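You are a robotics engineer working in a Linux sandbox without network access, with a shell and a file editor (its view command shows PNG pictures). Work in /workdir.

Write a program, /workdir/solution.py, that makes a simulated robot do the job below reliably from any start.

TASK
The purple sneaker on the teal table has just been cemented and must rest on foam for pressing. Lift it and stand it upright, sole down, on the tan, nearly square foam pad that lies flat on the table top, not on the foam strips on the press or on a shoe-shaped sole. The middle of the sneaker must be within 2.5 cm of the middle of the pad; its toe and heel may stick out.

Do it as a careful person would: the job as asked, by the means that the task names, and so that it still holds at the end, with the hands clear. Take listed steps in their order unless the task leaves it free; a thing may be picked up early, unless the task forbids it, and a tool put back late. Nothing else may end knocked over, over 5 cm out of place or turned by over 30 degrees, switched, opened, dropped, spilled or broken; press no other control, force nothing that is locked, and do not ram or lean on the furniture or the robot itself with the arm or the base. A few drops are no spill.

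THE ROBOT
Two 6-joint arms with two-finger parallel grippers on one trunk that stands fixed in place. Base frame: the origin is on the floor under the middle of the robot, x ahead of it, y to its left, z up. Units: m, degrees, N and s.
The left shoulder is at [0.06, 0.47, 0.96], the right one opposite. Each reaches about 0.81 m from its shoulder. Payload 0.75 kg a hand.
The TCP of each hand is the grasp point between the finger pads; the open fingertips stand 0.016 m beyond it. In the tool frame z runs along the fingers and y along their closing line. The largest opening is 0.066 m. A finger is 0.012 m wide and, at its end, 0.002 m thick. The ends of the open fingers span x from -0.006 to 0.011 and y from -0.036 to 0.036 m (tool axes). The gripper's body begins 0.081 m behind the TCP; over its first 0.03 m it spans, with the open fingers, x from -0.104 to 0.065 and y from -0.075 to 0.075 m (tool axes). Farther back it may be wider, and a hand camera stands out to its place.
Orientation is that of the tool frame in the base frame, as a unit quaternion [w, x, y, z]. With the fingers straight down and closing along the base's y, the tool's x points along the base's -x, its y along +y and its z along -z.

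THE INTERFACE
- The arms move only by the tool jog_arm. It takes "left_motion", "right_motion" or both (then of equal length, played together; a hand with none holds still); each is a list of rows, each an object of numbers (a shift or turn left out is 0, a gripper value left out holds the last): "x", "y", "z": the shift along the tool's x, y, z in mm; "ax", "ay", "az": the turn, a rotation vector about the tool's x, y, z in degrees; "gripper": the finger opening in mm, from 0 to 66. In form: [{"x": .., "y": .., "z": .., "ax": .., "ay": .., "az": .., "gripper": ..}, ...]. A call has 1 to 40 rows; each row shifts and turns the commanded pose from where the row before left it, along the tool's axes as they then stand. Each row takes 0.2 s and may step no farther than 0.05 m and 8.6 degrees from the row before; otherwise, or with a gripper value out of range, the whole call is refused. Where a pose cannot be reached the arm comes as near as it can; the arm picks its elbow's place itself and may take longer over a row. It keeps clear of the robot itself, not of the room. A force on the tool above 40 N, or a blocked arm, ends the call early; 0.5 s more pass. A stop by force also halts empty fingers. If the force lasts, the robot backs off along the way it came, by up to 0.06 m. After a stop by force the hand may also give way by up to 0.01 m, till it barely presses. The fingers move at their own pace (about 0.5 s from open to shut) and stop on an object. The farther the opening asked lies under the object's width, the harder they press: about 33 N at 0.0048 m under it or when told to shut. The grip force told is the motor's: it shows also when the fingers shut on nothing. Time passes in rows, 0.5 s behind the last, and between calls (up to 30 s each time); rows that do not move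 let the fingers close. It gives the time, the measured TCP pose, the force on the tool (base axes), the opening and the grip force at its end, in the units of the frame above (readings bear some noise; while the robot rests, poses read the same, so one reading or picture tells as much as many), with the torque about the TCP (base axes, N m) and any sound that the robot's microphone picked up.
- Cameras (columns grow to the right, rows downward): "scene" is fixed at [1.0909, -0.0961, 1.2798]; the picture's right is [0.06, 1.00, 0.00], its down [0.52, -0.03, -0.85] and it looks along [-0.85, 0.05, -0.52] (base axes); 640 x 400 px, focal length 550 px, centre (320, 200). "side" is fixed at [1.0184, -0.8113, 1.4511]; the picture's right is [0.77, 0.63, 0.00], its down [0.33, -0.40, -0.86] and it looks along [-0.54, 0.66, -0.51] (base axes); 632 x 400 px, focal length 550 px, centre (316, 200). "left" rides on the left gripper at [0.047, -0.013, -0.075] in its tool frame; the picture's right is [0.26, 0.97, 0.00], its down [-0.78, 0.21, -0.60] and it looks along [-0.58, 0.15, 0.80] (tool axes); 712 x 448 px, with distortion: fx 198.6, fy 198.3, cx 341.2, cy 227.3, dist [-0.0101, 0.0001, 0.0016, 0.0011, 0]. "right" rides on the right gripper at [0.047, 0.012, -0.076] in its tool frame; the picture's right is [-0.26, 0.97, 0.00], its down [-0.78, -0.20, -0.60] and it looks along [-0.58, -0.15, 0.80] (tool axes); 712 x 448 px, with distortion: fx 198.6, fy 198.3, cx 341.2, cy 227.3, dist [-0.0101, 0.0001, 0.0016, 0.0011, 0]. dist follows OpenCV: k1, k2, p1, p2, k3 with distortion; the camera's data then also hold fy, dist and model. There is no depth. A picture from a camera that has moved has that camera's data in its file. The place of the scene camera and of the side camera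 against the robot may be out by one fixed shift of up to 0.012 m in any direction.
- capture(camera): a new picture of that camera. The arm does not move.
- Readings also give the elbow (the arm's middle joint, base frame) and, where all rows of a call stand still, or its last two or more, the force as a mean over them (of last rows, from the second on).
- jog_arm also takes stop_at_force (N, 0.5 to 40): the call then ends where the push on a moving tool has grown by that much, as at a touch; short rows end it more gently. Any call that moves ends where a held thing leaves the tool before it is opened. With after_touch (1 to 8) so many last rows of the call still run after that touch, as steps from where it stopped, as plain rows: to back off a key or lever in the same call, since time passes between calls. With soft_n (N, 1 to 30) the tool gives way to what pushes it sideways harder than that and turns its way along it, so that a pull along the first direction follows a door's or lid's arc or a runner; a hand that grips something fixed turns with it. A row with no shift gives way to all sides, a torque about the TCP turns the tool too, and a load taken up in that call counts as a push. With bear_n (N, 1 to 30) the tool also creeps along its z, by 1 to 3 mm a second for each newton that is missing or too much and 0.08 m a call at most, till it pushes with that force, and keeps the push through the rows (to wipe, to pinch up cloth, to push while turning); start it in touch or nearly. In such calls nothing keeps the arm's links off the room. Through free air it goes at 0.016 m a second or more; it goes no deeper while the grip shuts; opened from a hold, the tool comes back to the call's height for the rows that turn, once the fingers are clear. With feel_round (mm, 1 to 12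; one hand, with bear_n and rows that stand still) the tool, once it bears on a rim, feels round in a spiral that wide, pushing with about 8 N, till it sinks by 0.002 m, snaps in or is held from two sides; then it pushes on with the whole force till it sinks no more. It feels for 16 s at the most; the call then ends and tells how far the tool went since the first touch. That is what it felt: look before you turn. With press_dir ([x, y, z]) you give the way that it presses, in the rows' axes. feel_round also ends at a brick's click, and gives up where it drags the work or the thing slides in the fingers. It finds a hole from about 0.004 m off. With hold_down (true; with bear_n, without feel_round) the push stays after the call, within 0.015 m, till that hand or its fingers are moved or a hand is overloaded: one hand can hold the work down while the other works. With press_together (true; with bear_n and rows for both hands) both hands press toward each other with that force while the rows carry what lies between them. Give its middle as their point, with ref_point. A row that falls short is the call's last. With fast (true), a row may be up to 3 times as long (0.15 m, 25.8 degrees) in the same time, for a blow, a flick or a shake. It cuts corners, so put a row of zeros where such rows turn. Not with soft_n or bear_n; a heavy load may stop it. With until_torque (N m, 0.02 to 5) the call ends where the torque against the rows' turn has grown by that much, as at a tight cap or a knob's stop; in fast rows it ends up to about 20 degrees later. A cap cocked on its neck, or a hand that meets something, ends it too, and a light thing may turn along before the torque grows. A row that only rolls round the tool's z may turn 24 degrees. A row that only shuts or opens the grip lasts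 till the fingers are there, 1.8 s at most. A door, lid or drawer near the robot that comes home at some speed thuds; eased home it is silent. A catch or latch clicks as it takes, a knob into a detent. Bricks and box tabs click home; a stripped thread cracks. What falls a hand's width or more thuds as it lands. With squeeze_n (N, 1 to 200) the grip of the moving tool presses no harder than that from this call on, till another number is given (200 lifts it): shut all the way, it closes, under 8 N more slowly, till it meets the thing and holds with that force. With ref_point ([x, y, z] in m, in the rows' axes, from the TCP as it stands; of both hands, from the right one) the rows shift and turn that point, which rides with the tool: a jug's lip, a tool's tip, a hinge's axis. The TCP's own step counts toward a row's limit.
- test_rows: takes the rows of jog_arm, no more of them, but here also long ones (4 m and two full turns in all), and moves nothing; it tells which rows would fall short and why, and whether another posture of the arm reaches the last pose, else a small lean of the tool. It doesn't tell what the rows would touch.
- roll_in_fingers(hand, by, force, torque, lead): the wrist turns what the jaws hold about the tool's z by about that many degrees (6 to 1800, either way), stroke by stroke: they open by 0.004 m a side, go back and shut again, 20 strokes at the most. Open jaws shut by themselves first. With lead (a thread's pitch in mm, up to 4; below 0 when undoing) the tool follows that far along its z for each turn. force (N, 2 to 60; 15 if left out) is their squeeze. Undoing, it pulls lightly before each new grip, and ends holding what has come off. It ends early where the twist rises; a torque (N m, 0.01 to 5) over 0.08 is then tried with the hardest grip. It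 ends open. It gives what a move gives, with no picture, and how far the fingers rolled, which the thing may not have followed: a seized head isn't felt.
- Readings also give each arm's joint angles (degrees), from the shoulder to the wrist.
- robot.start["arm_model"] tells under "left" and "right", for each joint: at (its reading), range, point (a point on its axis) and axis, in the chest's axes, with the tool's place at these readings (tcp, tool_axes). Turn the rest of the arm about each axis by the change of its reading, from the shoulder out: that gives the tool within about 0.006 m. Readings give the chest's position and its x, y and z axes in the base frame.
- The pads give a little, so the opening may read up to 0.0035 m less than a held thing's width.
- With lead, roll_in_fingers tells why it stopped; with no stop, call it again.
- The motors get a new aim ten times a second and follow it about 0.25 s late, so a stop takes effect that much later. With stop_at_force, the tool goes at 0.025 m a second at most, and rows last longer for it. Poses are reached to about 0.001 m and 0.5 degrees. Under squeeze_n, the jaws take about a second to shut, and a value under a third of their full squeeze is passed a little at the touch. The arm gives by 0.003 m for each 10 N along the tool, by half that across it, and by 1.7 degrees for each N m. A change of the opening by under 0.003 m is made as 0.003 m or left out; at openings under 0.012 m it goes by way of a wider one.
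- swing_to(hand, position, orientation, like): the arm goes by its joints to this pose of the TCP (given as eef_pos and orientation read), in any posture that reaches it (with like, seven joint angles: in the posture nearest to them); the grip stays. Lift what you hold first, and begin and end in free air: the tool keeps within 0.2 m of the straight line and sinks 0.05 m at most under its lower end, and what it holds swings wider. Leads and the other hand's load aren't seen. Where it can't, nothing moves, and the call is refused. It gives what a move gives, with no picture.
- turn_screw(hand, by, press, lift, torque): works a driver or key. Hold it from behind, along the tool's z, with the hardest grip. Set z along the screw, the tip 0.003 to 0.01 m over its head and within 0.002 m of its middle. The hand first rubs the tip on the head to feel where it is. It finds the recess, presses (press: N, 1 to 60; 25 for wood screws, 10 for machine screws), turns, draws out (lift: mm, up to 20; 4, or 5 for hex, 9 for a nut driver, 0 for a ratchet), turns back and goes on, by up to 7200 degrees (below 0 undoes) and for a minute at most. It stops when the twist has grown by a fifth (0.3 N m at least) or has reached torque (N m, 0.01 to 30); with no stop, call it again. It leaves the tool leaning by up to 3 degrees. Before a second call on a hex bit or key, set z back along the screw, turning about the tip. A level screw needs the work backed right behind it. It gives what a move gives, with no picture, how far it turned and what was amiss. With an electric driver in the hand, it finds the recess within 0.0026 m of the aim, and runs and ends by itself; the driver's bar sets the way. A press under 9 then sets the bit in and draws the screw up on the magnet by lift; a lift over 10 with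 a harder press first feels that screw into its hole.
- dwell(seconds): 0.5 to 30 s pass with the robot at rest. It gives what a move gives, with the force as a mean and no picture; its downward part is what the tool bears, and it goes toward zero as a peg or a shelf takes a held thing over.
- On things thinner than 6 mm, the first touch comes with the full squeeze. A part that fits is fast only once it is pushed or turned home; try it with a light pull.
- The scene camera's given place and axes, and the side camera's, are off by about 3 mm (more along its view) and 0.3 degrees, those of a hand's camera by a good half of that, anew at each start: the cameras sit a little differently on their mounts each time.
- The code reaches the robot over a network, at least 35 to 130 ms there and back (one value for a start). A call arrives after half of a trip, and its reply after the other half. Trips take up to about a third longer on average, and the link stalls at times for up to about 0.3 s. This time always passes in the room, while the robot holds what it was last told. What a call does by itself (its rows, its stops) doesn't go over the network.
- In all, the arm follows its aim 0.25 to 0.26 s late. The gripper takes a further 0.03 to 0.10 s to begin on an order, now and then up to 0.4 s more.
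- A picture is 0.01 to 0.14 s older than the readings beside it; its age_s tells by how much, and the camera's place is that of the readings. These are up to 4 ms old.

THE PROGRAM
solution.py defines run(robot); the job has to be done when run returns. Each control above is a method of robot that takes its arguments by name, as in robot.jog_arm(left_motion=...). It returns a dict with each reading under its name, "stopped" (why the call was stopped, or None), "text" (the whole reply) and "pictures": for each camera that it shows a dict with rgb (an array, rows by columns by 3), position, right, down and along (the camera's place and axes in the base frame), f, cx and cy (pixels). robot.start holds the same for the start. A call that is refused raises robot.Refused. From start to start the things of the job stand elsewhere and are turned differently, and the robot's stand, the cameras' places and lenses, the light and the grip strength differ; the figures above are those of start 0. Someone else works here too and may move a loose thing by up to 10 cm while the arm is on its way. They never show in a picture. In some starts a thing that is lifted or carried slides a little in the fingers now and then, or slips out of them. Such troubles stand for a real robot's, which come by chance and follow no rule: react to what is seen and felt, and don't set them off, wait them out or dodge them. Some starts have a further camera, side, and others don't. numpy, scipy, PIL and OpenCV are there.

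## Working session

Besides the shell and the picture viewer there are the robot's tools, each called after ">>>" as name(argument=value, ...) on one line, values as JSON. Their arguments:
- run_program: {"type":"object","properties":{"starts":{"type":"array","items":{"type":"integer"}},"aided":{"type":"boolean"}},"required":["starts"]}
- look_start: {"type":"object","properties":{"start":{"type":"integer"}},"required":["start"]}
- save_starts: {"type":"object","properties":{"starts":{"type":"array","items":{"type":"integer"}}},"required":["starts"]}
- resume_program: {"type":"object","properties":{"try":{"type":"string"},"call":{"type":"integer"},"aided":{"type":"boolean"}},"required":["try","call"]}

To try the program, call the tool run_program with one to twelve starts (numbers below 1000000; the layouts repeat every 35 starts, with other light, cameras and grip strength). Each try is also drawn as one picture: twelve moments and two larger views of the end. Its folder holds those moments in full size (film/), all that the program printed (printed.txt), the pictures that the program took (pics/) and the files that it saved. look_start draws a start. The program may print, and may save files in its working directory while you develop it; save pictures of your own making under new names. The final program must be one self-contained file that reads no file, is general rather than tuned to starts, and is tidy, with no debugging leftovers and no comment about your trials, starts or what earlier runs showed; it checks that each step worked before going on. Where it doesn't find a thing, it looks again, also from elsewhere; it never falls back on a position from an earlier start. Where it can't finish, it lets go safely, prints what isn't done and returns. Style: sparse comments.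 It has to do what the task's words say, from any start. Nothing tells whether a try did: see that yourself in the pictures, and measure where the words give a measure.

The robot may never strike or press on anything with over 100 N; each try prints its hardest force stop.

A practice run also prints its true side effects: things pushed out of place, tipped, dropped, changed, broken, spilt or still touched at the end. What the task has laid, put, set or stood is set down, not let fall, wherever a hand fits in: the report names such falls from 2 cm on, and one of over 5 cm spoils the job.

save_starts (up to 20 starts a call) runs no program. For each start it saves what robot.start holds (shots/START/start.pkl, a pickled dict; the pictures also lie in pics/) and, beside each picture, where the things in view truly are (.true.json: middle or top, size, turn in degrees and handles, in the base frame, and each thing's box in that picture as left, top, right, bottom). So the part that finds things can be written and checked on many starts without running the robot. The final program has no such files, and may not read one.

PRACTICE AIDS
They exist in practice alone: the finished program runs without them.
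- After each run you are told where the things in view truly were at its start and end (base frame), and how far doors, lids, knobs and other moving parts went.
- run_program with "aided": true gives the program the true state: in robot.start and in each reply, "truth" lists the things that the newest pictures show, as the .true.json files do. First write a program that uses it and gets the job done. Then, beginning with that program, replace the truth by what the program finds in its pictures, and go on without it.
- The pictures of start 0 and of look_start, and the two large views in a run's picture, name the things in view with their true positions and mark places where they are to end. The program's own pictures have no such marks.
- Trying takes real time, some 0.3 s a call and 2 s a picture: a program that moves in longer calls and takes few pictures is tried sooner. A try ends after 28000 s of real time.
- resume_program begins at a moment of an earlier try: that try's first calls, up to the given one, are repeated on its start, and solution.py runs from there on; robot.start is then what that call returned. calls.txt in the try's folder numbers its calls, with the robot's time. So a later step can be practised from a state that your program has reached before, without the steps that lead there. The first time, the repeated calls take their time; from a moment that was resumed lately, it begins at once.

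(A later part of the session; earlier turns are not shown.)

View /workdir/dev/t.png

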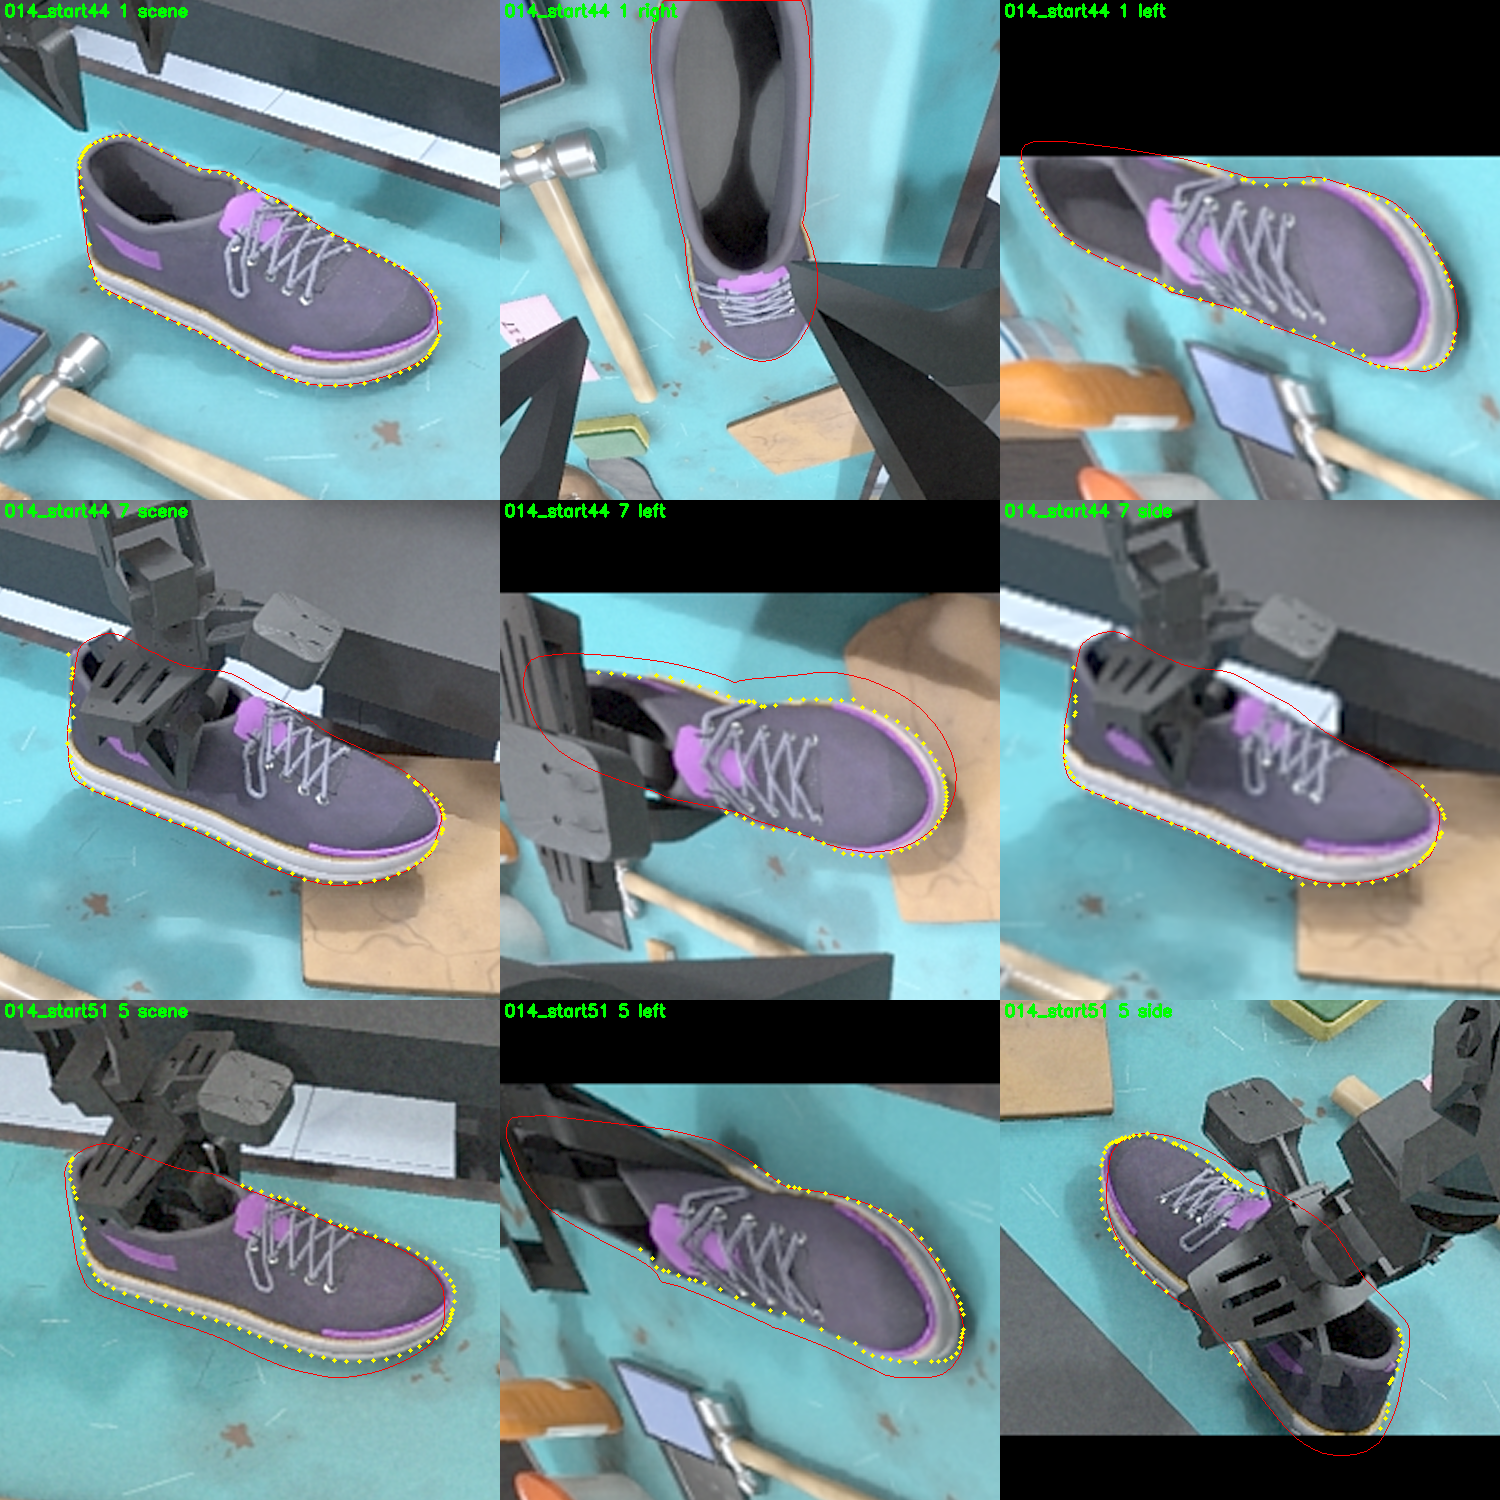

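```bash
cd /workdir && wc -l src/*.py && cat src/a_geometry.py src/b_shapes.py src/c_view.py
```

```text
   91 src/a_geometry.py
   86 src/b_shapes.py
  151 src/c_view.py
   44 src/d_arm.py
  176 src/e_world.py
   76 src/f_plan.py
  302 src/g_job.py
  926 total
"""Stand the purple sneaker, sole down, on the middle of the tan foam pad.

The outlines of sneaker and pad are fitted in all cameras; the same fits calibrate the arms
and the cameras. A hand pinches the collar's side wall and carries the sneaker low over the
table. Where no single arm spans the way, the sneaker is set down once and changes hands.
"""
from itertools import product

import cv2
import numpy as np
from numpy.linalg import inv as inverse
from scipy.interpolate import PchipInterpolator
from scipy.ndimage import map_coordinates, maximum_filter
from scipy.spatial.transform import Rotation

HANDS = ("left", "right")
UP = np.array([0.0, 0.0, 1.0])
FINGERS_DOWN = np.diag([-1.0, 1.0, -1.0])


# ---------------------------------------------------------------- geometry

def rot(degrees):
    return cv2.Rodrigues(np.radians(np.asarray(degrees, float)))[0]


def turn_of(matrix):
    return Rotation.from_matrix(matrix[:3, :3]).as_rotvec(degrees=True)


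def frame(place=(0, 0, 0), axes=np.eye(3)):
    pose = np.eye(4)
    pose[:3, :3], pose[:3, 3] = axes, place
    return pose


def flat(x, y, z, yaw):
    """Level poses; the arguments may be arrays."""
    x, y, z, angle = np.broadcast_arrays(x, y, z, np.radians(yaw))
    cos, sin, zero = np.cos(angle), np.sin(angle), np.zeros(x.shape)
    entries = [cos, -sin, zero, x, sin, cos, zero, y, zero, zero, zero + 1, z, zero, zero, zero, zero + 1]
    return np.stack(entries, axis=-1).reshape(x.shape + (4, 4))


def carried(pose, points):
    return points @ pose[:3, :3].T + pose[:3, 3]


def raised(pose, height):
    return frame(UP * height) @ pose


def backed(tool, distance):
    return tool @ frame(-UP * distance)


def apart(a, b):
    """Distance and angle between two poses."""
    step = inverse(a) @ b
    return np.array([np.linalg.norm(step[:3, 3]), np.linalg.norm(turn_of(step))])


def eased(steps):
    count = max(1, int(np.ceil(np.pi / 2 * steps)))
    return (1 - np.cos(np.linspace(0, np.pi, count + 1)[1:])) / 2


def between(a, b, share):
    return frame(a[:3, 3] + share * (b[:3, 3] - a[:3, 3]),
                 rot(share * turn_of(b @ inverse(a))) @ a[:3, :3])


def yaw_of(pose):
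    return np.degrees(np.arctan2(pose[1, 0], pose[0, 0]))


def tilt_of(pose):
    return np.degrees(np.arccos(np.clip(pose[2, 2], -1, 1)))


def wrap(degrees):
    return (degrees + 180) % 360 - 180


def gap(a, b):
    return np.linalg.norm(a[:2, 3] - b[:2, 3])


def ramp(value, zero, one):
    return np.clip((value - zero) / (one - zero), 0, 1)


# ---------------------------------------------------------------- shapes

# Cross-sections of the sneaker from heel to toe, in mm from the middle of its footprint: x at
# the sole and at the top, z of sole and top, middle and half width of the sole, middle of the
# top, and the upper's half width at 50, 85 and 100 % of its height.
SECTIONS = np.array([
@SECTIONS@
])
SOLE_HEIGHT = 22
PAD_OUTLINE = np.array([@PAD@]) / 1000
PAD_HEIGHT = 0.012
CELL = 0.01
GRID = np.dstack(np.meshgrid(np.arange(0.1, 0.9, CELL), np.arange(-0.75, 0.75, CELL), indexing="ij"))
YAWS = np.arange(0, 360, 10)


def sneaker_rings(sections):
    count = len(sections)
    rows = PchipInterpolator(np.arange(count), sections)(np.linspace(0, count - 1, 3 * count - 2))
    x0, x1, z0, z1, mid0, half0, mid1, half1, half2, half3 = rows.T[:, :, None]
    rise = np.array([0, 0, 0, 0.25, 0.5, 0.68, 0.85, 1, 1])
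    half = np.hstack([half0 / 3, half0, half0, (half0 + half1) / 2, half1, (half1 + half2) / 2,
                      half2, half3, half3 / 3])
    z = z0 + SOLE_HEIGHT * (np.arange(9) > 1) + rise * (z1 - z0 - SOLE_HEIGHT)
    x, mid = x0 + rise * (x1 - x0), mid0 + rise * (mid1 - mid0)
    return np.hstack([np.dstack([x, mid + half, z]), np.dstack([x, mid - half, z])[:, ::-1]]) / 1000


def pad_rings(outline):
    edges = zip(outline, np.roll(outline, -1, axis=0))
    ring = np.vstack([np.linspace(a, b, int(np.linalg.norm(b - a) / 0.01) + 1, endpoint=False)
                      for a, b in edges])
    return np.array([np.c_[ring, np.full(len(ring), z)] for z in (0, PAD_HEIGHT)])


def stencil(outline, yaw, grow=0):
    mask = np.zeros((35, 35), np.uint8)
    cells = outline @ rot(UP * yaw)[:2, :2].T / CELL + 17
    cv2.fillPoly(mask, [np.round(cells[:, ::-1] * 16).astype(np.int32)], 1, shift=4)
    if grow:
        mask = cv2.dilate(mask, None, iterations=grow) - mask
    else:
        mask = cv2.erode(mask, cv2.getStructuringElement(cv2.MORPH_CROSS, (3, 3)))
    return np.float32(mask) / mask.sum(dtype=np.float32)


class Shape:
    """A closed surface lofted through convex rings."""

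    def __init__(self, name, rings, levels):
        self.name, self.rings = name, rings
        ends = [np.broadcast_to(ring.mean(0), (1,) + ring.shape) for ring in (rings[0], rings[-1])]
        grid = np.vstack([ends[0], rings, ends[1]])
        self.points = grid.reshape(-1, 3)
        index = np.arange(len(self.points)).reshape(grid.shape[:2])
        beside = np.roll(index, -1, axis=1)
        a, b, c, d = (self.points[k.ravel()] for k in (index[:-1], beside[:-1], beside[1:], index[1:]))
        self.centres, self.normals = (a + b + c + d) / 4, np.cross(c - a, d - b)
        self.normals *= np.sign(np.sum(self.normals * (self.centres - self.points.mean(0))))
        # Each edge: its two ends and its two faces.
        around = np.dstack([index[1:-1], beside[1:-1], index[:-2], index[1:-1]])
        along = np.dstack([beside[:-1], beside[1:], index[:-1], beside[:-1]])
        self.edges = np.vstack([around.reshape(-1, 4), along.reshape(-1, 4)])
        self.footprint = self.slice(0)
        self.stencils = {z: [stencil(self.slice(z), yaw) for yaw in YAWS] for z in levels}
        self.halos = [stencil(self.footprint, yaw, 2) for yaw in YAWS]

    def paint(self, mask, pixels):
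        pixels = np.round(np.clip(pixels, -4000, 4000) * 16 - 8).astype(np.int32)
        for pair in zip(pixels[:-1], pixels[1:]):
            cv2.fillConvexPoly(mask, cv2.convexHull(np.vstack(pair)), 1, shift=4)
        return mask

    def slice(self, height):
        """The outline of what stands at least this high, seen from above."""
        rings = [ring[ring[:, 2] >= height, :2] for ring in self.rings]
        if len(rings) == 2:
            return rings[1]
        rings = [ring[np.argsort(ring[:, 1])] for ring in rings if len(ring)]
        return np.array([ring[0] for ring in rings] + [ring[-1] for ring in rings[::-1]])


SNEAKER = Shape("sneaker", sneaker_rings(SECTIONS), (0.015, 0.045, 0.07))
PAD = Shape("pad", pad_rings(PAD_OUTLINE), (PAD_HEIGHT,))


# ---------------------------------------------------------------- pictures

def gauss_newton(residuals, start, rounds):
    """Least squares over unknowns of order one; gives them and their covariance."""
    x = np.array(start, float)
    for _ in range(rounds):
        r = residuals(x)
        slope = np.array([(residuals(x + 1e-3 * unit) - r) / 1e-3 for unit in np.eye(len(x))]).T
        covariance = np.linalg.inv(slope.T @ slope)
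        x -= covariance @ slope.T @ r
    return x, covariance


class Sighting:
    """Points on a shape's outline and the edges that a picture shows for them."""

    def __init__(self, view, shape, points, pixels, normals, weights):
        self.view, self.shape = view, shape
        self.points, self.pixels, self.normals, self.weights = points, pixels, normals, weights
        self.pose, self.quality = None, 0.0

    def misses(self, seen):
        pixels = self.view.project(carried(seen, self.points))
        return np.sum((pixels - self.pixels) * self.normals, axis=1)


class View:
    """One picture, with its colours judged against the teal of the table."""

    def __init__(self, camera, picture, joints=None):
        self.camera, self.picture, self.joints = camera, picture, joints
        self.given = frame(picture["position"],
                           np.array([picture[axis] for axis in ("right", "down", "along")]).T)
        rgb = cv2.GaussianBlur(np.asarray(picture["rgb"], np.float32), (0, 0), 0.6) + 4
        self.size = rgb.shape[:2]
        red, green, blue = np.moveaxis(rgb, 2, 0)
        table = (green > 1.4 * red) & (blue > 0.85 * green) & (blue < 1.3 * green) & (green > 70)
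        reference = np.median(rgb[table], axis=0) if table.sum() > 500 else np.float32([93, 169, 179])
        red, green, blue = np.moveaxis(np.log(rgb / reference), 2, 0)
        warm, cool, light = red - green, blue - green, (red + green + blue) / 3
        self.teal = ramp(warm, 0.55, 0.1) * ramp(abs(cool), 0.38, 0.28) * ramp(light, -1.5, -1.2)
        tan = ramp(cool, -0.08, -0.22) * ramp(warm, 0.3, 0.6) * ramp(light, -1.2, -0.9)
        self.tan = cv2.morphologyEx(tan * ramp(cool, -0.85, -0.7), cv2.MORPH_OPEN, np.ones((5, 5)))
        self.trim = ramp(warm + cool, 1.15, 1.45) * ramp(cool, 0.2, 0.35)
        hue = cv2.GaussianBlur(np.minimum(warm - 0.5, cool), (0, 0), 1.2)
        self.purple = np.maximum(ramp(hue, 0.03, 0.11) * ramp(light, 0.0, -0.2), self.trim)
        self.black = ramp(light, -0.8, -1.1) * (1 - self.purple)
        self.ground = np.maximum(self.teal, self.tan)

    def project(self, points):
        """Pixels of points given in the camera's frame."""
        picture = self.picture
        depth = np.maximum(points[..., 2], 1e-3)
        x, y = np.clip(points[..., 0] / depth, -4, 4), np.clip(points[..., 1] / depth, -4, 4)
        if picture.get("dist") is not None:
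            k1, k2, p1, p2, k3 = picture["dist"]
            r2 = x * x + y * y
            gain = 1 + r2 * (k1 + r2 * (k2 + r2 * k3))
            x, y = (x * gain + 2 * p1 * x * y + p2 * (r2 + 2 * x * x),
                    y * gain + 2 * p2 * x * y + p1 * (r2 + 2 * y * y))
        return np.stack([picture["cx"] + picture["f"] * x,
                         picture["cy"] + picture.get("fy", picture["f"]) * y], axis=-1)

    @staticmethod
    def sample(layer, pixels):
        return map_coordinates(layer, [pixels[..., 1] - 0.5, pixels[..., 0] - 0.5], order=1,
                               output=np.float32)

    def silhouette(self, shape, seen):
        return shape.paint(np.zeros(self.size, np.uint8), self.project(carried(seen, shape.rings)))

    def own_colour(self, shape):
        return self.tan if shape is PAD else self.purple

    def colours(self, shape):
        """Where the shape may be, and where it can't be."""
        if shape is PAD:
            return self.tan, self.teal
        return (1 - self.ground) * (1 - self.black), self.ground

    def from_above(self, layer, eye, z):
        """A layer of the picture, laid on the level plane at this height."""
        points = carried(inverse(eye), np.dstack([GRID, np.full(GRID.shape[:2], z)]))
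        return self.sample(layer, self.project(points)) * np.float32(points[..., 2] > 0.03)

    def match(self, shape, eye, table, turns=len(YAWS)):
        """How well the shape fits at each turn and each place on the table."""
        def spread(plane, stencils):
            return np.array([cv2.filter2D(plane, -1, stencil, borderType=cv2.BORDER_CONSTANT)
                             for stencil in stencils[:turns]])

        own, other = self.own_colour(shape), self.colours(shape)[1]
        inside = np.mean([spread(self.from_above(own - 3 * other, eye, table + z), stencils)
                          for z, stencils in shape.stencils.items()], axis=0)
        around = spread(self.from_above(other - self.tan * (shape is PAD), eye, table), shape.halos)
        return np.maximum(inside, 0) * np.maximum(0.3 + around, 0)

    def trace(self, shape, seen, reach):
        """Looks across the shape's outline, up to reach pixels, for its edge in the picture."""
        front = np.sum(shape.normals * (inverse(seen)[:3, 3] - shape.centres), axis=1) > 0
        edges = shape.edges[front[shape.edges[:, 2]] != front[shape.edges[:, 3]]]
        ends = shape.points[edges[:, :2]]
        points = ends.mean(axis=1)
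        pixels = self.project(carried(seen, points))
        run = np.diff(self.project(carried(seen, ends)), axis=1)[:, 0]
        lengths = np.linalg.norm(run, axis=1) + 1e-9
        normals = run[:, ::-1] * [1, -1] / lengths[:, None]
        body = self.silhouette(shape, seen)
        outer = self.sample(body, pixels - 2 * normals) - self.sample(body, pixels + 2 * normals)
        normals *= np.sign(outer)[:, None]
        steps = np.arange(-reach - 3, reach + 3.5)
        lines = pixels[:, None] + steps[:, None] * normals[:, None]
        inside, outside = (self.sample(layer, lines) for layer in self.colours(shape))
        around = np.lib.stride_tricks.sliding_window_view
        fit = np.minimum(around(inside[:, :-3], 3, axis=1).mean(axis=2),
                         around(outside[:, 3:], 3, axis=1).mean(axis=2))
        best = np.argmax(fit * (1 - 0.3 * abs(steps[2:-3] + 0.5) / reach), axis=1)
        rows = np.arange(len(best))
        shift = steps[best] - 0.5 + np.sum(1 - around(outside, 6, axis=1)[rows, best], axis=1)
        keep = (abs(outer) > 0.7) & (fit[rows, best] > 0.6)
        depth = carried(seen, points)[:, 2]
        noise = np.hypot(0.6, 0.0012 * self.picture["f"] / np.maximum(depth, 0.02))
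        share = lengths / max(lengths[abs(outer) > 0.7].sum(), 1)
        weights = np.sqrt(20 * share) / noise
        sighting = Sighting(self, shape, points[keep], (pixels + shift[:, None] * normals)[keep],
                            normals[keep], weights[keep])
        close = abs(shift) < 2 * noise
        spilt = self.sample(self.own_colour(shape), pixels + 5 * normals) * (abs(outer) > 0.7)
        sighting.quality = share[keep & close].sum() - np.sum(share * spilt) / 2
        sighting.weights /= np.hypot(1, shift / np.maximum(1.5 * noise, reach / 2.5))[keep]
        return sighting

    def align(self, shape, eye, pose):
        """Fits the shape to this picture alone, from a pose near the right one."""
        def moved(x):
            return frame(pose[:3, 3] + x[:3] * [0.03, 0.03, 0.015], rot(x[3:] * [6, 6, 15]) @ pose[:3, :3])

        to_eye, x = inverse(eye), np.zeros(6)
        first = int(np.clip(0.02 * self.picture["f"] / np.linalg.norm(eye[:3, 3] - pose[:3, 3]), 8, 28))
        for reach in (first, 3 * first // 4, first // 2, 5, 3, 3):
            edges = self.trace(shape, to_eye @ moved(x), reach)
            if len(edges.points) < 8:
                return None
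            x, _ = gauss_newton(lambda x: np.r_[edges.weights * edges.misses(to_eye @ moved(x)), x], x, 1)
        sighting = self.trace(shape, to_eye @ moved(x), 3)
        sighting.pose = moved(x)
        sighting.quality -= x @ x / 60
        body = cv2.erode(self.silhouette(shape, to_eye @ sighting.pose), np.ones((5, 5))) > 0
        own, other = self.own_colour(shape)[body], self.colours(shape)[1][body]
        return sighting if len(own) > 200 and own.mean() > 0.15 and other.mean() < 0.05 else None
```

```bash
cd /workdir && cat src/d_arm.py src/e_world.py
```

```text
# ---------------------------------------------------------------- arms

class Arm:
    """The kinematics of one arm, as its own readings have them."""

    def __init__(self, start, hand):
        model = start["arm_model"][hand]
        chest = frame(start["chest position"], np.transpose(start["chest axes"]))
        self.used = [k for k, (low, high) in enumerate(model["range"]) if low < high]
        self.home, self.limits, points, axes = (
            np.array(model[key])[self.used] for key in ("at", "range", "point", "axis"))
        self.points, self.axes = carried(chest, points), axes @ chest[:3, :3].T
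        tool_axes = Rotation.from_matrix(np.transpose(model["tool_axes"])).as_matrix()
        self.tool = chest @ frame(model["tcp"], tool_axes)
        self.shoulder, elbow, wrist = self.points[[1, 2, 4]]
        self.span = np.linalg.norm(elbow - self.shoulder) + np.linalg.norm(wrist - elbow)
        self.wrist = carried(inverse(self.tool), wrist)

    def links(self, joints):
        poses = [np.eye(4)]
        for point, axis, angle in zip(self.points, self.axes, joints - self.home):
            turn = rot(axis * angle)
            poses.append(poses[-1] @ frame(point - turn @ point, turn))
        return np.array(poses[1:])

    def place(self, joints):
        return self.links(joints)[-1] @ self.tool

    def solve(self, pose, joints):
        """The joint angles near these that put the tool at the pose, or as near as it gets."""
        for _ in range(40):
            links = self.links(joints)
            tool = links[-1] @ self.tool
            miss = np.r_[pose[:3, 3] - tool[:3, 3], 0.2 * np.radians(turn_of(pose @ inverse(tool)))]
            if np.linalg.norm(miss) < 1e-4:
                break
            axes = np.einsum("kij,kj->ki", links[:, :3, :3], self.axes)
            points = np.einsum("kij,kj->ki", links[:, :3, :3], self.points) + links[:, :3, 3]
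            slope = np.hstack([np.cross(axes, tool[:3, 3] - points), 0.2 * axes])
            step = np.degrees(np.linalg.solve(slope @ slope.T + 2e-4 * np.eye(len(joints)), slope @ miss))
            joints = np.clip(joints + step / max(1, abs(step).max() / 15), *self.limits.T)
        return joints


# ---------------------------------------------------------------- what is known

# Standard deviations in m and degrees. Arms: a shift and the joints' zero errors.
# Cameras and things: a shift and a turn.
ARM_ERROR = (0.008, 0.008, 0.006, 2, 1, 1, 4, 1.5, 1.5)
HAND_CAMERA_ERROR = (0.0015, 0.0015, 0.002, 0.25, 0.25, 0.25)
FIXED_CAMERA_ERROR = (0.007, 0.007, 0.009, 0.35, 0.35, 0.35)
ON_TABLE = (0.1, 0.1, 0.001, 0.5, 0.5, 30)
ON_PAD = (0.1, 0.1, 0.008, 5, 4, 30)
IN_HAND = (0.008, 0.002, 0.012, 2, 10, 4)


class World:
    """A Kalman filter over table, pad, sneaker and the errors of arms and cameras."""

    def __init__(self, arms, cameras):
        errors = {"table": (0.02,), "pad": ON_TABLE, "sneaker": ON_TABLE}
        errors.update({hand + " arm": ARM_ERROR for hand in HANDS})
        errors.update({name: HAND_CAMERA_ERROR if name in HANDS else FIXED_CAMERA_ERROR for name in cameras})
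        ends = np.cumsum([len(error) for error in errors.values()])
        self.part = {name: slice(end - len(errors[name]), end) for name, end in zip(errors, ends)}
        spread = np.concatenate(list(errors.values()))
        self.x, self.covariance = np.zeros(len(spread)), np.diag(spread ** 2)
        self.drift = 0.08 * spread
        self.drift[self.part["table"]] = 0.0005
        self.drift[self.part["pad"]] = self.drift[self.part["sneaker"]] = (0.001, 0.001, 0, 0, 0, 0.3)
        self.arms, self.anchors, self.free = arms, {}, np.zeros(GRID.shape[:2])

    @property
    def table(self):
        return self.x[0]

    def tool(self, hand, joints, x=None):
        error = (self.x if x is None else x)[self.part[hand + " arm"]]
        return frame(error[:3]) @ self.arms[hand].place(joints + error[3:])

    def joints_for(self, hand, pose, near):
        error = self.x[self.part[hand + " arm"]]
        return self.arms[hand].solve(frame(-error[:3]) @ pose, near + error[3:]) - error[3:]

    def eye(self, view, x=None):
        error = (self.x if x is None else x)[self.part[view.camera]]
        eye = view.given @ frame(error[:3], rot(error[3:]))
        if view.camera in HANDS:
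            return self.tool(view.camera, view.joints, x) @ inverse(self.arms[view.camera].place(view.joints)) @ eye
        return eye

    def pose(self, shape, x=None):
        x = self.x if x is None else x
        change = x[self.part[shape.name]]
        anchor, pivot = self.anchors[shape]
        return raised(anchor @ frame(pivot + change[:3], rot(change[3:])) @ frame(-pivot), x[0])

    def expect(self, shape, pose, error, pivot=np.zeros(3)):
        """Forgets where the shape was and takes it to be near this pose."""
        part = self.part[shape.name]
        self.anchors[shape] = raised(pose, -self.table), pivot
        self.x[part] = self.covariance[part] = self.covariance[:, part] = 0
        self.covariance[part, part] = np.diag(np.square(error))

    def expect_lying(self, shape, pose):
        high = shape is SNEAKER and PAD in self.anchors and overlap(pose[None], self.pose(PAD), 0.01)[0] > 0
        self.expect(shape, flat(*pose[:2, 3], self.table + high * 0.008, yaw_of(pose)), ON_PAD if high else ON_TABLE)

    def fuse(self, sightings, tolerance):
        """Takes the sightings in, less a stray one, unless they are too great a surprise."""
        root = np.linalg.cholesky(self.covariance)

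        def misses(u):
            x = self.x + root @ u
            return [s.weights * s.misses(inverse(self.eye(s.view, x)) @ self.pose(s.shape, x)) for s in sightings]

        for _ in range(2):
            if weight_of(sightings) < 0.5:
                break
            u, covariance = gauss_newton(lambda u: np.concatenate([u] + misses(u)), 0 * self.x, 3)
            costs = [miss @ miss for miss in misses(u)]
            self.report = (u @ u, costs)
            if u @ u < tolerance and max(costs) < tolerance:
                self.x, self.covariance = self.x + root @ u, root @ covariance @ root.T
                return True
            sightings = [s for s, cost in zip(sightings, costs) if cost < max(costs)]
        return False

    def sight(self, shape, views, poses):
        sightings = [view.align(shape, self.eye(view), pose) for view, pose in zip(views, poses)]
        return [s for s in sightings if s and s.quality > 0.25]

    def search(self, shape, views):
        """The best sightings of the shape anywhere on the table."""
        matches = np.array([view.match(shape, self.eye(view), self.table) for view in views])
        votes, found = poll(matches), []
        for _ in range(3):
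            yaw, x, y = np.unravel_index(np.argmax(votes), votes.shape)
            turn = (YAWS - YAWS[yaw])[:, None, None]
            distance = np.linalg.norm(GRID - GRID[x, y], axis=2)
            for near in (abs(wrap(turn - quarter)) <= 10 for quarter in (0, 90, 180, 270)):
                peaks = [np.unravel_index(np.argmax((match + 0.1 - distance) * near * (distance < 0.05)), match.shape)
                         for match in matches]
                found.append(self.sight(shape, views, [flat(*GRID[x, y], self.table, YAWS[yaw]) for yaw, x, y in peaks]))
            if max(map(weight_of, found)) > 1.3:
                break
            votes[(distance < 0.05) & (abs(wrap(4 * turn)) < 100)] = 0
        return max(found, key=weight_of)

    def find_table(self, views):
        def votes(z):
            return poll([view.match(PAD, self.eye(view), z, len(YAWS) // 2) for view in views]).max()

        rough = max(np.arange(0.56, 0.9, 0.04), key=votes)
        self.x[0] = max(rough + np.linspace(-0.02, 0.02, 5), key=votes)

    def locate(self, shape, views):
        """Brings the place of a thing that lies or stands up to date; false if it isn't seen."""
        found = self.search(shape, views)
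        if shape in self.anchors:
            tracked = self.sight(shape, views, [self.pose(shape)] * len(views))
            if weight_of(tracked) > weight_of(found) - 0.25 and self.fuse(tracked, 35):
                return True
        if not found:
            return False
        before = self.x.copy(), self.covariance.copy(), dict(self.anchors)
        self.expect_lying(shape, max(found, key=lambda s: s.quality).pose)
        if self.fuse(found, 35):
            return True
        self.x, self.covariance, self.anchors = before
        return False

    def locate_held(self, views, tool, grip):
        """Follows the sneaker as it shifts in the fingers. It teaches nothing about arms and cameras."""
        pose, pivot, seen = tool @ inverse(grip), grip[:3, 3], False
        before = self.x.copy(), self.covariance.copy()
        for dips in ((0, -15, 15, 30), (0,)):
            guesses = [pose @ frame(pivot, rot((0, dip, 0))) @ frame(-pivot) for dip in dips]
            found = [self.sight(SNEAKER, views, [guess] * len(views)) for guess in guesses]
            best = np.argmax([weight_of(sightings) for sightings in found])
            self.expect(SNEAKER, guesses[best], IN_HAND, pivot)
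            if self.fuse(found[best], 100):
                pose, seen = self.pose(SNEAKER), True
            self.x, self.covariance = before[0].copy(), before[1].copy()
        self.expect(SNEAKER, pose, IN_HAND)
        return seen

    def observe(self, views, held=None):
        """Tells which of pad and sneaker were seen; held is the tool's pose and its grip."""
        if not self.anchors:
            self.find_table(views)
        self.covariance += np.diag(self.drift ** 2)
        seen = {PAD: self.locate(PAD, views), SNEAKER: False}
        if not self.anchors:
            return seen
        seen[SNEAKER] = self.locate_held(views, *held) if held else self.locate(SNEAKER, views)
        bare = np.max([view.from_above(view.teal, self.eye(view), self.table) for view in views], axis=0)
        self.free = np.maximum(0.95 * self.free, cv2.morphologyEx(bare, cv2.MORPH_CLOSE, np.ones((2, 2))))
        return seen


def poll(matches):
    return sum(maximum_filter(match, 3, mode="wrap") + match / 4 for match in matches)


def weight_of(sightings):
    return sum(sighting.quality for sighting in sightings)


def soles(poses):
    """The outline of the sneaker on the table, for each of these poses."""
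    return np.einsum("kij,nj->kni", poses[:, :2, :2], SNEAKER.footprint) + poses[:, None, :2, 3]


def overlap(poses, pad, margin):
    """The share of the sneaker's outline that lies over the pad, for each pose."""
    local = (soles(poses) - pad[:2, 3]) @ pad[:2, :2]
    return np.all(abs(local) < PAD_OUTLINE.max(axis=0) + margin, axis=2).mean(axis=1)
```

```bash
cd /workdir && cat src/f_plan.py src/g_job.py
```

```text
# ---------------------------------------------------------------- planning

PLATFORM_EDGE = 0.17
HOVER = 0.15


def pinches():
    """Ways to pinch a side wall of the collar: the hand, its pose on the sneaker, and a cost.

    The fingers follow the wall's slant. The inner one goes right up to the tongue, near the
    centre of mass; a lean towards the toe gets it nearer still.
    """
    leans = ((10, -0.032, 0), (0, -0.041, 0.6), (20, -0.031, 0.6))
    for hand, wall, turned, (lean, along, cost) in product(HANDS, (0.028, -0.033), (0, 1), leans):
        axes = rot((4 * np.sign(wall), 0, 0)) @ rot((0, -lean, 0)) @ rot(UP * 180 * turned) @ FINGERS_DOWN
        yield hand, frame((along - 0.004 * turned, wall, 0.052), axes), cost + 0.4 * (wall < 0) + 0.2 * turned


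def strain(arm, tools):
    """The cost of reaching each of these tool poses; infinite where the arm can't."""
    wrist = tools[:, :3, :3] @ arm.wrist + tools[:, :3, 3] - arm.shoulder
    stretch = np.linalg.norm([wrist, wrist - HOVER * tools[:, :3, 2]], axis=2).max(axis=0) / arm.span
    facing = -np.sum(tools[:, :2, 0] * wrist[:, :2], axis=1) / np.linalg.norm(wrist[:, :2], axis=1)
    room = tools[:, 0, 3] - 0.11 * np.maximum(tools[:, 0, 2], 0) - PLATFORM_EDGE
    cost = 2 * ramp(stretch, 0.92, 0.975) ** 2 + ramp(facing, 0.4, -0.4) + 2 * ramp(room, 0.095, 0.06)
    return np.where((stretch < 0.975) & (facing > -0.4) & (room > 0.06), cost, np.inf)


def crowding(world):
    """A function that gives the cost of having the sneaker at each of some poses."""
    free = world.free.copy()
    for shape in (PAD, SNEAKER):
        pose = world.pose(shape)
        outline = shape.footprint @ pose[:2, :2].T + pose[:2, 3]
        cells = np.round((outline - GRID[0, 0])[:, ::-1] / CELL).astype(np.int32)
        cv2.polylines(cv2.fillPoly(free, [cells], 1), [cells], True, 1, 3)
    taken = 1 - cv2.GaussianBlur(cv2.erode(free, None), (0, 0), 0.8)

    def cost(poses):
        points = soles(poses)
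        share = map_coordinates(taken, ((points - GRID[0, 0]) / CELL).T, order=1, mode="nearest").mean(axis=0)
        return 8 * share + 6 * ramp(points[..., 0].min(axis=1) - PLATFORM_EDGE, 0.025, -0.01)

    return cost


def plan(world, first_pinches):
    """The next carry: its pinch, where it ends, and whether that is on the pad. None if there is no way."""
    start, pad = world.pose(SNEAKER), world.pose(PAD)
    (x, y), yaw = start[:2, 3], yaw_of(start)
    goals = np.array([(*pad[:2, 3], turn) for turn in range(-90, 91, 10)])
    stops = np.array(list(product(np.arange(0.24, 0.53, 0.02), np.arange(-0.24, 0.25, 0.02), range(-45, 46, 15))))
    ends, count = np.vstack([goals, stops]), len(goals)
    crowd = crowding(world)

    def along(share):
        place = (1 - share) * np.array([x, y, 0]) + share * ends
        return flat(place[:, 0], place[:, 1], world.table, yaw + place[:, 2])

    poses = along(1)
    poses[:count, 2, 3] += PAD_HEIGHT
    rest = 2 * crowd(poses)
    way = np.max([crowd(along(share)) for share in (0.2, 0.4, 0.6, 0.8)], axis=0) + abs(ends[:, 2]) / 60

    # A stop on the way costs a second pinch and the carry from there to the pad.
    strains = np.array([cost / 2 + strain(world.arms[hand], poses @ grip) for hand, grip, cost in pinches()])
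    onward = strains[:, count:, None] + (strains + rest)[:, None, :count] + abs(stops[:, 2:] - goals[:, 2]) / 60
    rest[count:] += 2.5 + 3 * np.sqrt(overlap(poses[count:], pad, 0.01)) + onward.min(axis=(0, 2))

    costs = np.array([cost + strain(world.arms[hand], poses @ grip) for hand, grip, cost in first_pinches]) + way + rest
    choice, end = np.unravel_index(np.argmin(costs), costs.shape)
    if np.isfinite(costs[choice, end]):
        return choice, poses[end], end < count
    return None


# ---------------------------------------------------------------- the job

# Degrees by which friction keeps each joint behind its aim, moving down and up in angle.
FRICTION = np.array([[-0.2, -1.3, -0.75, -0.25, -0.4, -0.2], [0.15, 0.75, 0.5, 0.25, 0.4, 0.2]])
LOOKOUTS = ((0.33, 0.27, 1.04), (0.42, 0.18, 1.08), (0.3, 0.45, 1.04), (0.48, 0.32, 1.08))
OPENING, WIDE = 40, 66
LIFT, CLEARANCE, LEG = 0.044, 0.03, 0.05


class Setback(Exception):
    """A step didn't work; the job goes on from a fresh look."""


class Hand:
    def __init__(self, job, name):
        self.job, self.name, self.arm = job, name, job.arms[name]
        self.side = 1 if name == "left" else -1
        self.lag = np.zeros(len(self.arm.used))

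    @property
    def joints(self):
        return np.array(self.job.readings[self.name + "_joint angles"])[self.arm.used]

    @property
    def pose(self):
        return self.job.world.tool(self.name, self.joints)

    @property
    def holding(self):
        return 0.0015 < self.job.readings[self.name + "_gripper_width"] < 0.025

    def jog(self, rows, **options):
        """Tells whether all rows ran."""
        for first in range(0, len(rows), 40):
            reply = self.job.robot.jog_arm(**{self.name + "_motion": rows[first:first + 40]}, **options)
            self.job.readings.update(reply)
            if reply["stopped"]:
                self.lag[:] = 0
                return False
        return True

    def grip(self, opening):
        self.jog([{"gripper": opening}])

    def follow(self, path, **options):
        """Runs through these joint angles, aiming ahead by what friction will take."""
        last, rows = self.joints, []
        aim = self.arm.place(last + self.lag)
        for joints in path:
            self.lag, last = np.clip(self.lag + 4 * (joints - last), *FRICTION), joints
            goal = self.arm.place(joints + self.lag)
            shares = np.linspace(0, 1, int(max(apart(aim, goal) / [0.045, 8])) + 2)
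            poses = [between(aim, goal, share) for share in shares]
            for step in (inverse(a) @ b for a, b in zip(poses, poses[1:])):
                values = np.r_[1000 * step[:3, 3], turn_of(step)].tolist()
                rows.append(dict(zip(("x", "y", "z", "ax", "ay", "az"), values)))
            aim = goal
        return self.jog(rows, **options)

    def swing(self, goal):
        """Through free air, joint by joint."""
        start = self.joints
        change = self.job.world.joints_for(self.name, goal, np.r_[self.arm.home[:-1], 0]) - start
        self.follow([start + share * change for share in eased(max(abs(change) / [4, 4, 5, 6, 6, 7]))])

    def slide(self, goal, **options):
        """Along a straight line."""
        start, path = self.pose, [self.joints]
        for share in eased(max(apart(start, goal) / [0.022, 4])):
            path.append(self.job.world.joints_for(self.name, between(start, goal, share), path[-1]))
        return self.follow(path[1:], **options)

    def settle(self, goal, within=0.003):
        for _ in range(3):
            if all(apart(self.pose, goal) < [within, 2]) or not self.slide(goal):
                break
        if any(apart(self.pose, goal) > [within + 0.006, 4]):
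            raise Setback(f"the {self.name} hand didn't get to its place")

    def feel(self, goal):
        """Goes to the goal till something resists. The joints' friction does so only for a moment."""
        for force in (15, 22, 28, 28, 28):
            start = self.pose
            self.slide(between(start, goal, 0.008 / max(apart(start, goal)[0], 0.02)))
            if self.slide(goal, stop_at_force=force) or apart(start, self.pose)[0] < 0.006:
                break

    def look_from(self, x, y, z):
        goal = frame((x, y, z), rot((-20 * self.side, 0, 0)) @ FINGERS_DOWN)
        if any(apart(self.pose, goal) > [0.05, 10]):
            self.swing(goal)

    def watch(self, *poses):
        """Looks on at the first of these poses from beside them all."""
        y = max([0.05] + [self.side * pose[1, 3] + 0.3 for pose in poses])
        self.look_from(np.clip(poses[0][0, 3], 0.3, 0.42), self.side * y, self.job.world.table + 0.31)

    def let_go(self):
        """Opens and draws the fingers out of the collar."""
        if self.holding:
            self.grip(OPENING)
        depth = self.job.world.table + 0.2 - self.pose[2, 3]
        if depth > 0.02:
            self.slide(backed(self.pose, min(depth, HOVER)))
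        if self.job.readings[self.name + "_gripper_width"] < 0.06:
            self.grip(WIDE)


class Job:
    def __init__(self, robot):
        self.robot, self.readings = robot, dict(robot.start)
        self.cameras = list(robot.start["pictures"])
        self.arms = {name: Arm(robot.start, name) for name in HANDS}
        self.hands = {name: Hand(self, name) for name in HANDS}
        self.world = World(self.arms, self.cameras)
        self.pinches, self.pinch, self.grip = list(pinches()), None, None
        self.placed, self.regrips = False, 5

    def other(self, hand):
        return next(other for other in self.hands.values() if other is not hand)

    def look(self, holder=None):
        """Takes all pictures, but for that of the hand that holds the sneaker."""
        views = []
        for camera in self.cameras:
            hand = self.hands.get(camera)
            if hand is None or hand is not holder:
                picture = self.robot.capture(camera=camera)["pictures"][camera]
                views.append(View(camera, picture, hand and hand.joints))
        if holder is None:
            return self.world.observe(views)
        seen = self.world.observe(views, (holder.pose, self.grip))
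        if seen[SNEAKER]:
            # Between the pads the wall can slide and turn, but not roll.
            grip = inverse(self.world.pose(SNEAKER)) @ holder.pose
            turn = turn_of(grip @ inverse(self.pinch)) * [0, 1, 1]
            self.grip = frame((grip[0, 3], self.pinch[1, 3], grip[2, 3]), rot(turn) @ self.pinch[:3, :3])
        return seen

    def survey(self):
        for x, y, z in LOOKOUTS:
            for hand in sorted(self.hands.values(), key=lambda hand: hand.side * hand.pose[1, 3]):
                hand.look_from(x, hand.side * y, z)
            if all(self.look().values()):
                return
            self.world = World(self.arms, self.cameras)
        raise Setback("sneaker and pad weren't both found")

    def offset(self):
        """How far the sneaker is from the pad's middle; infinite unless it stands flat on the pad."""
        sneaker, pad = self.world.pose(SNEAKER), self.world.pose(PAD)
        upright = tilt_of(sneaker) < 8 and abs(sneaker[2, 3] - pad[2, 3] - PAD_HEIGHT) < 0.012
        return gap(sneaker, pad) if upright else np.inf

    def approach(self):
        """Brings a hand over the collar, and follows the sneaker if it is moved meanwhile."""
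        for _ in range(4):
            planned = self.world.pose(SNEAKER)
            way = plan(self.world, [(name, grip, cost + strain(self.arms[name], planned[None] @ grip))
                                    for name, grip, cost in self.pinches])
            if way is None:
                raise Setback("no arm can bring the sneaker to the pad")
            name, grip, _ = self.pinches[way[0]]
            hand = self.hands[name]
            self.other(hand).watch(planned, way[1], hand.pose)
            hand.swing(backed(planned @ grip, HOVER))
            for height in (HOVER, 0.075):
                hand.settle(backed(self.world.pose(SNEAKER) @ grip, height), 0.008)
                if not self.look()[SNEAKER]:
                    raise Setback("the sneaker wasn't seen under the hand")
                if any(apart(planned, self.world.pose(SNEAKER)) > [0.025, 12]):
                    hand.let_go()
                    break
            else:
                return way[0]
        raise Setback("the sneaker didn't stay in one place")

    def pick(self, choice):
        name, self.pinch, cost = self.pinches[choice]
        hand, goal = self.hands[name], self.world.pose(SNEAKER) @ self.pinch
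        # A pinch that has been tried is less likely to be chosen again.
        self.pinches[choice] = (name, self.pinch, cost + 0.2)
        hand.grip(OPENING)
        hand.settle(backed(goal, 0.07), 0.006)
        hand.feel(goal)
        if apart(hand.pose, goal)[0] > 0.015:
            raise Setback("the fingers met something on their way into the collar")
        hand.settle(goal, 0.005)
        self.grip, self.placed = inverse(self.world.pose(SNEAKER)) @ hand.pose, False
        hand.grip(0)
        if not (hand.holding and self.inspect(hand)) or apart(self.grip, self.pinch)[0] > 0.022:
            hand.grip(OPENING)
            raise Setback("the fingers missed their place on the collar")
        return hand

    def inspect(self, holder, *wanted):
        """Looks for the held sneaker and the other shapes, if need be also from elsewhere."""
        watcher = self.other(holder)
        for shift in ((0.07, 0, 0.07), (-0.1, 0.06 * watcher.side, 0), None):
            seen = self.look(holder)
            if all(seen[shape] for shape in (SNEAKER, *wanted)) or not holder.holding or shift is None:
                return holder.holding and seen[SNEAKER]
            watcher.look_from(*(watcher.pose[:3, 3] + shift))

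    def tool_for(self, place):
        """The tool's pose that has the sneaker stand at the place, wherever the fingers now hold it."""
        twist = turn_of(self.grip @ inverse(self.pinch)) * UP
        return place @ frame(self.grip[:3, 3], rot(twist) @ self.pinch[:3, :3])

    def footing(self, tool):
        """Where the held sneaker would come to stand, but at the height of its lowest point."""
        held = tool @ inverse(self.grip)
        lowest = SNEAKER.points[np.argmin(carried(held, SNEAKER.points)[:, 2])]
        return flat(*carried(held, lowest), yaw_of(held)) @ frame(-lowest * [1, 1, 0])

    def sag(self):
        return -self.footing(self.tool_for(np.eye(4)))[2, 3]

    def bring(self, hand, place, *wanted):
        """Holds the sneaker over the place, clear of table and pad, and sees how it hangs."""
        tool = self.tool_for(place)
        height = self.world.table + max(LIFT - self.sag(), CLEARANCE)
        goal = frame(np.r_[place[:2, 3], height] - self.footing(tool)[:3, 3]) @ tool
        self.other(hand).watch(place, hand.pose)
        hand.slide(goal)
        if hand.holding:
            hand.settle(goal, 0.005)
        if not (hand.holding and self.inspect(hand, *wanted)):
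            raise Setback("the held sneaker wasn't seen" if hand.holding else "the sneaker slipped out of the fingers")

    def carry(self, hand):
        """Goes by short legs near the pad, so that a dipping toe is seen before it can shove the pad."""
        here, planned = self.footing(hand.pose), None
        self.bring(hand, here)
        for _ in range(40):
            pad = self.world.pose(PAD)
            if planned is None or gap(planned, pad) > 0.02:
                planned, way = pad, plan(self.world, [(hand.name, self.pinch, 0)])
                if way is None:
                    raise Setback("the hand can't carry the sneaker on")
            _, place, on_pad = way
            place = flat(*(pad if on_pad else place)[:2, 3], here[2, 3], yaw_of(place))
            footing = self.footing(hand.pose)
            if all(apart(here, place) < [0.005, 3]) and gap(footing, place) < 0.01:
                return
            if self.regrips and (self.sag() > 0.025 or apart(self.grip, self.pinch)[0] > 0.025):
                self.regrips -= 1
                raise Setback("the sneaker has slid in the fingers")
            if footing[2, 3] - self.world.table > CLEARANCE - 0.008:
                leg = np.clip(gap(here, pad) - 0.23, LEG, 3 * LEG)
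                here = between(here, place, 1 / max(1, *apart(here, place) / [leg, 400 * leg]))
            self.bring(hand, here, PAD)
        raise Setback("the sneaker didn't come to rest over its place")

    def set_down(self, hand):
        """Lowers the sneaker where it is, so that its sole doesn't scuff, till it is seen to stand."""
        for _ in range(3):
            place = self.footing(hand.pose)
            drop = place[2, 3] - self.world.table - PAD_HEIGHT * (overlap(place[None], self.world.pose(PAD), 0)[0] > 0)
            place = raised(place, -drop)
            if drop > 0.008 and self.sag() > 0.015:
                hand.feel(raised(hand.pose, -drop))
            hand.feel(raised(self.tool_for(place), -0.003))
            if not (hand.holding and self.look(hand)[SNEAKER]) or self.world.pose(SNEAKER)[2, 3] < place[2, 3] + 0.007:
                break
        self.placed = hand.holding
        self.world.expect_lying(SNEAKER, self.world.pose(SNEAKER))

    def release(self):
        """Sets down what a hand holds, and lifts both hands clear."""
        for hand in self.hands.values():
            if hand.holding and self.grip is not None:
                self.set_down(hand)
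            hand.let_go()

    def finish(self):
        """Gives what is left undone, or None."""
        trouble, lost = "it ended too far from the middle", True
        for attempt in range(16):
            try:
                if lost or self.offset() < 0.03 or not all(self.look().values()):
                    self.survey()
                lost = False
                if self.placed and self.offset() < (0.014 if attempt < 8 else 0.02):
                    return None
                self.carry(self.pick(self.approach()))
            except (Setback, self.robot.Refused) as setback:
                trouble, lost = str(setback), True
                print("Trying again:", trouble)
            self.release()
        return trouble


def run(robot):
    job = Job(robot)
    trouble = job.finish()
    if trouble:
        print("Not done: the sneaker doesn't stand on the middle of the pad;", trouble)
    else:
        print(f"Done: the sneaker stands on the pad, {job.offset() * 1000:.0f} mm from its middle.")
```

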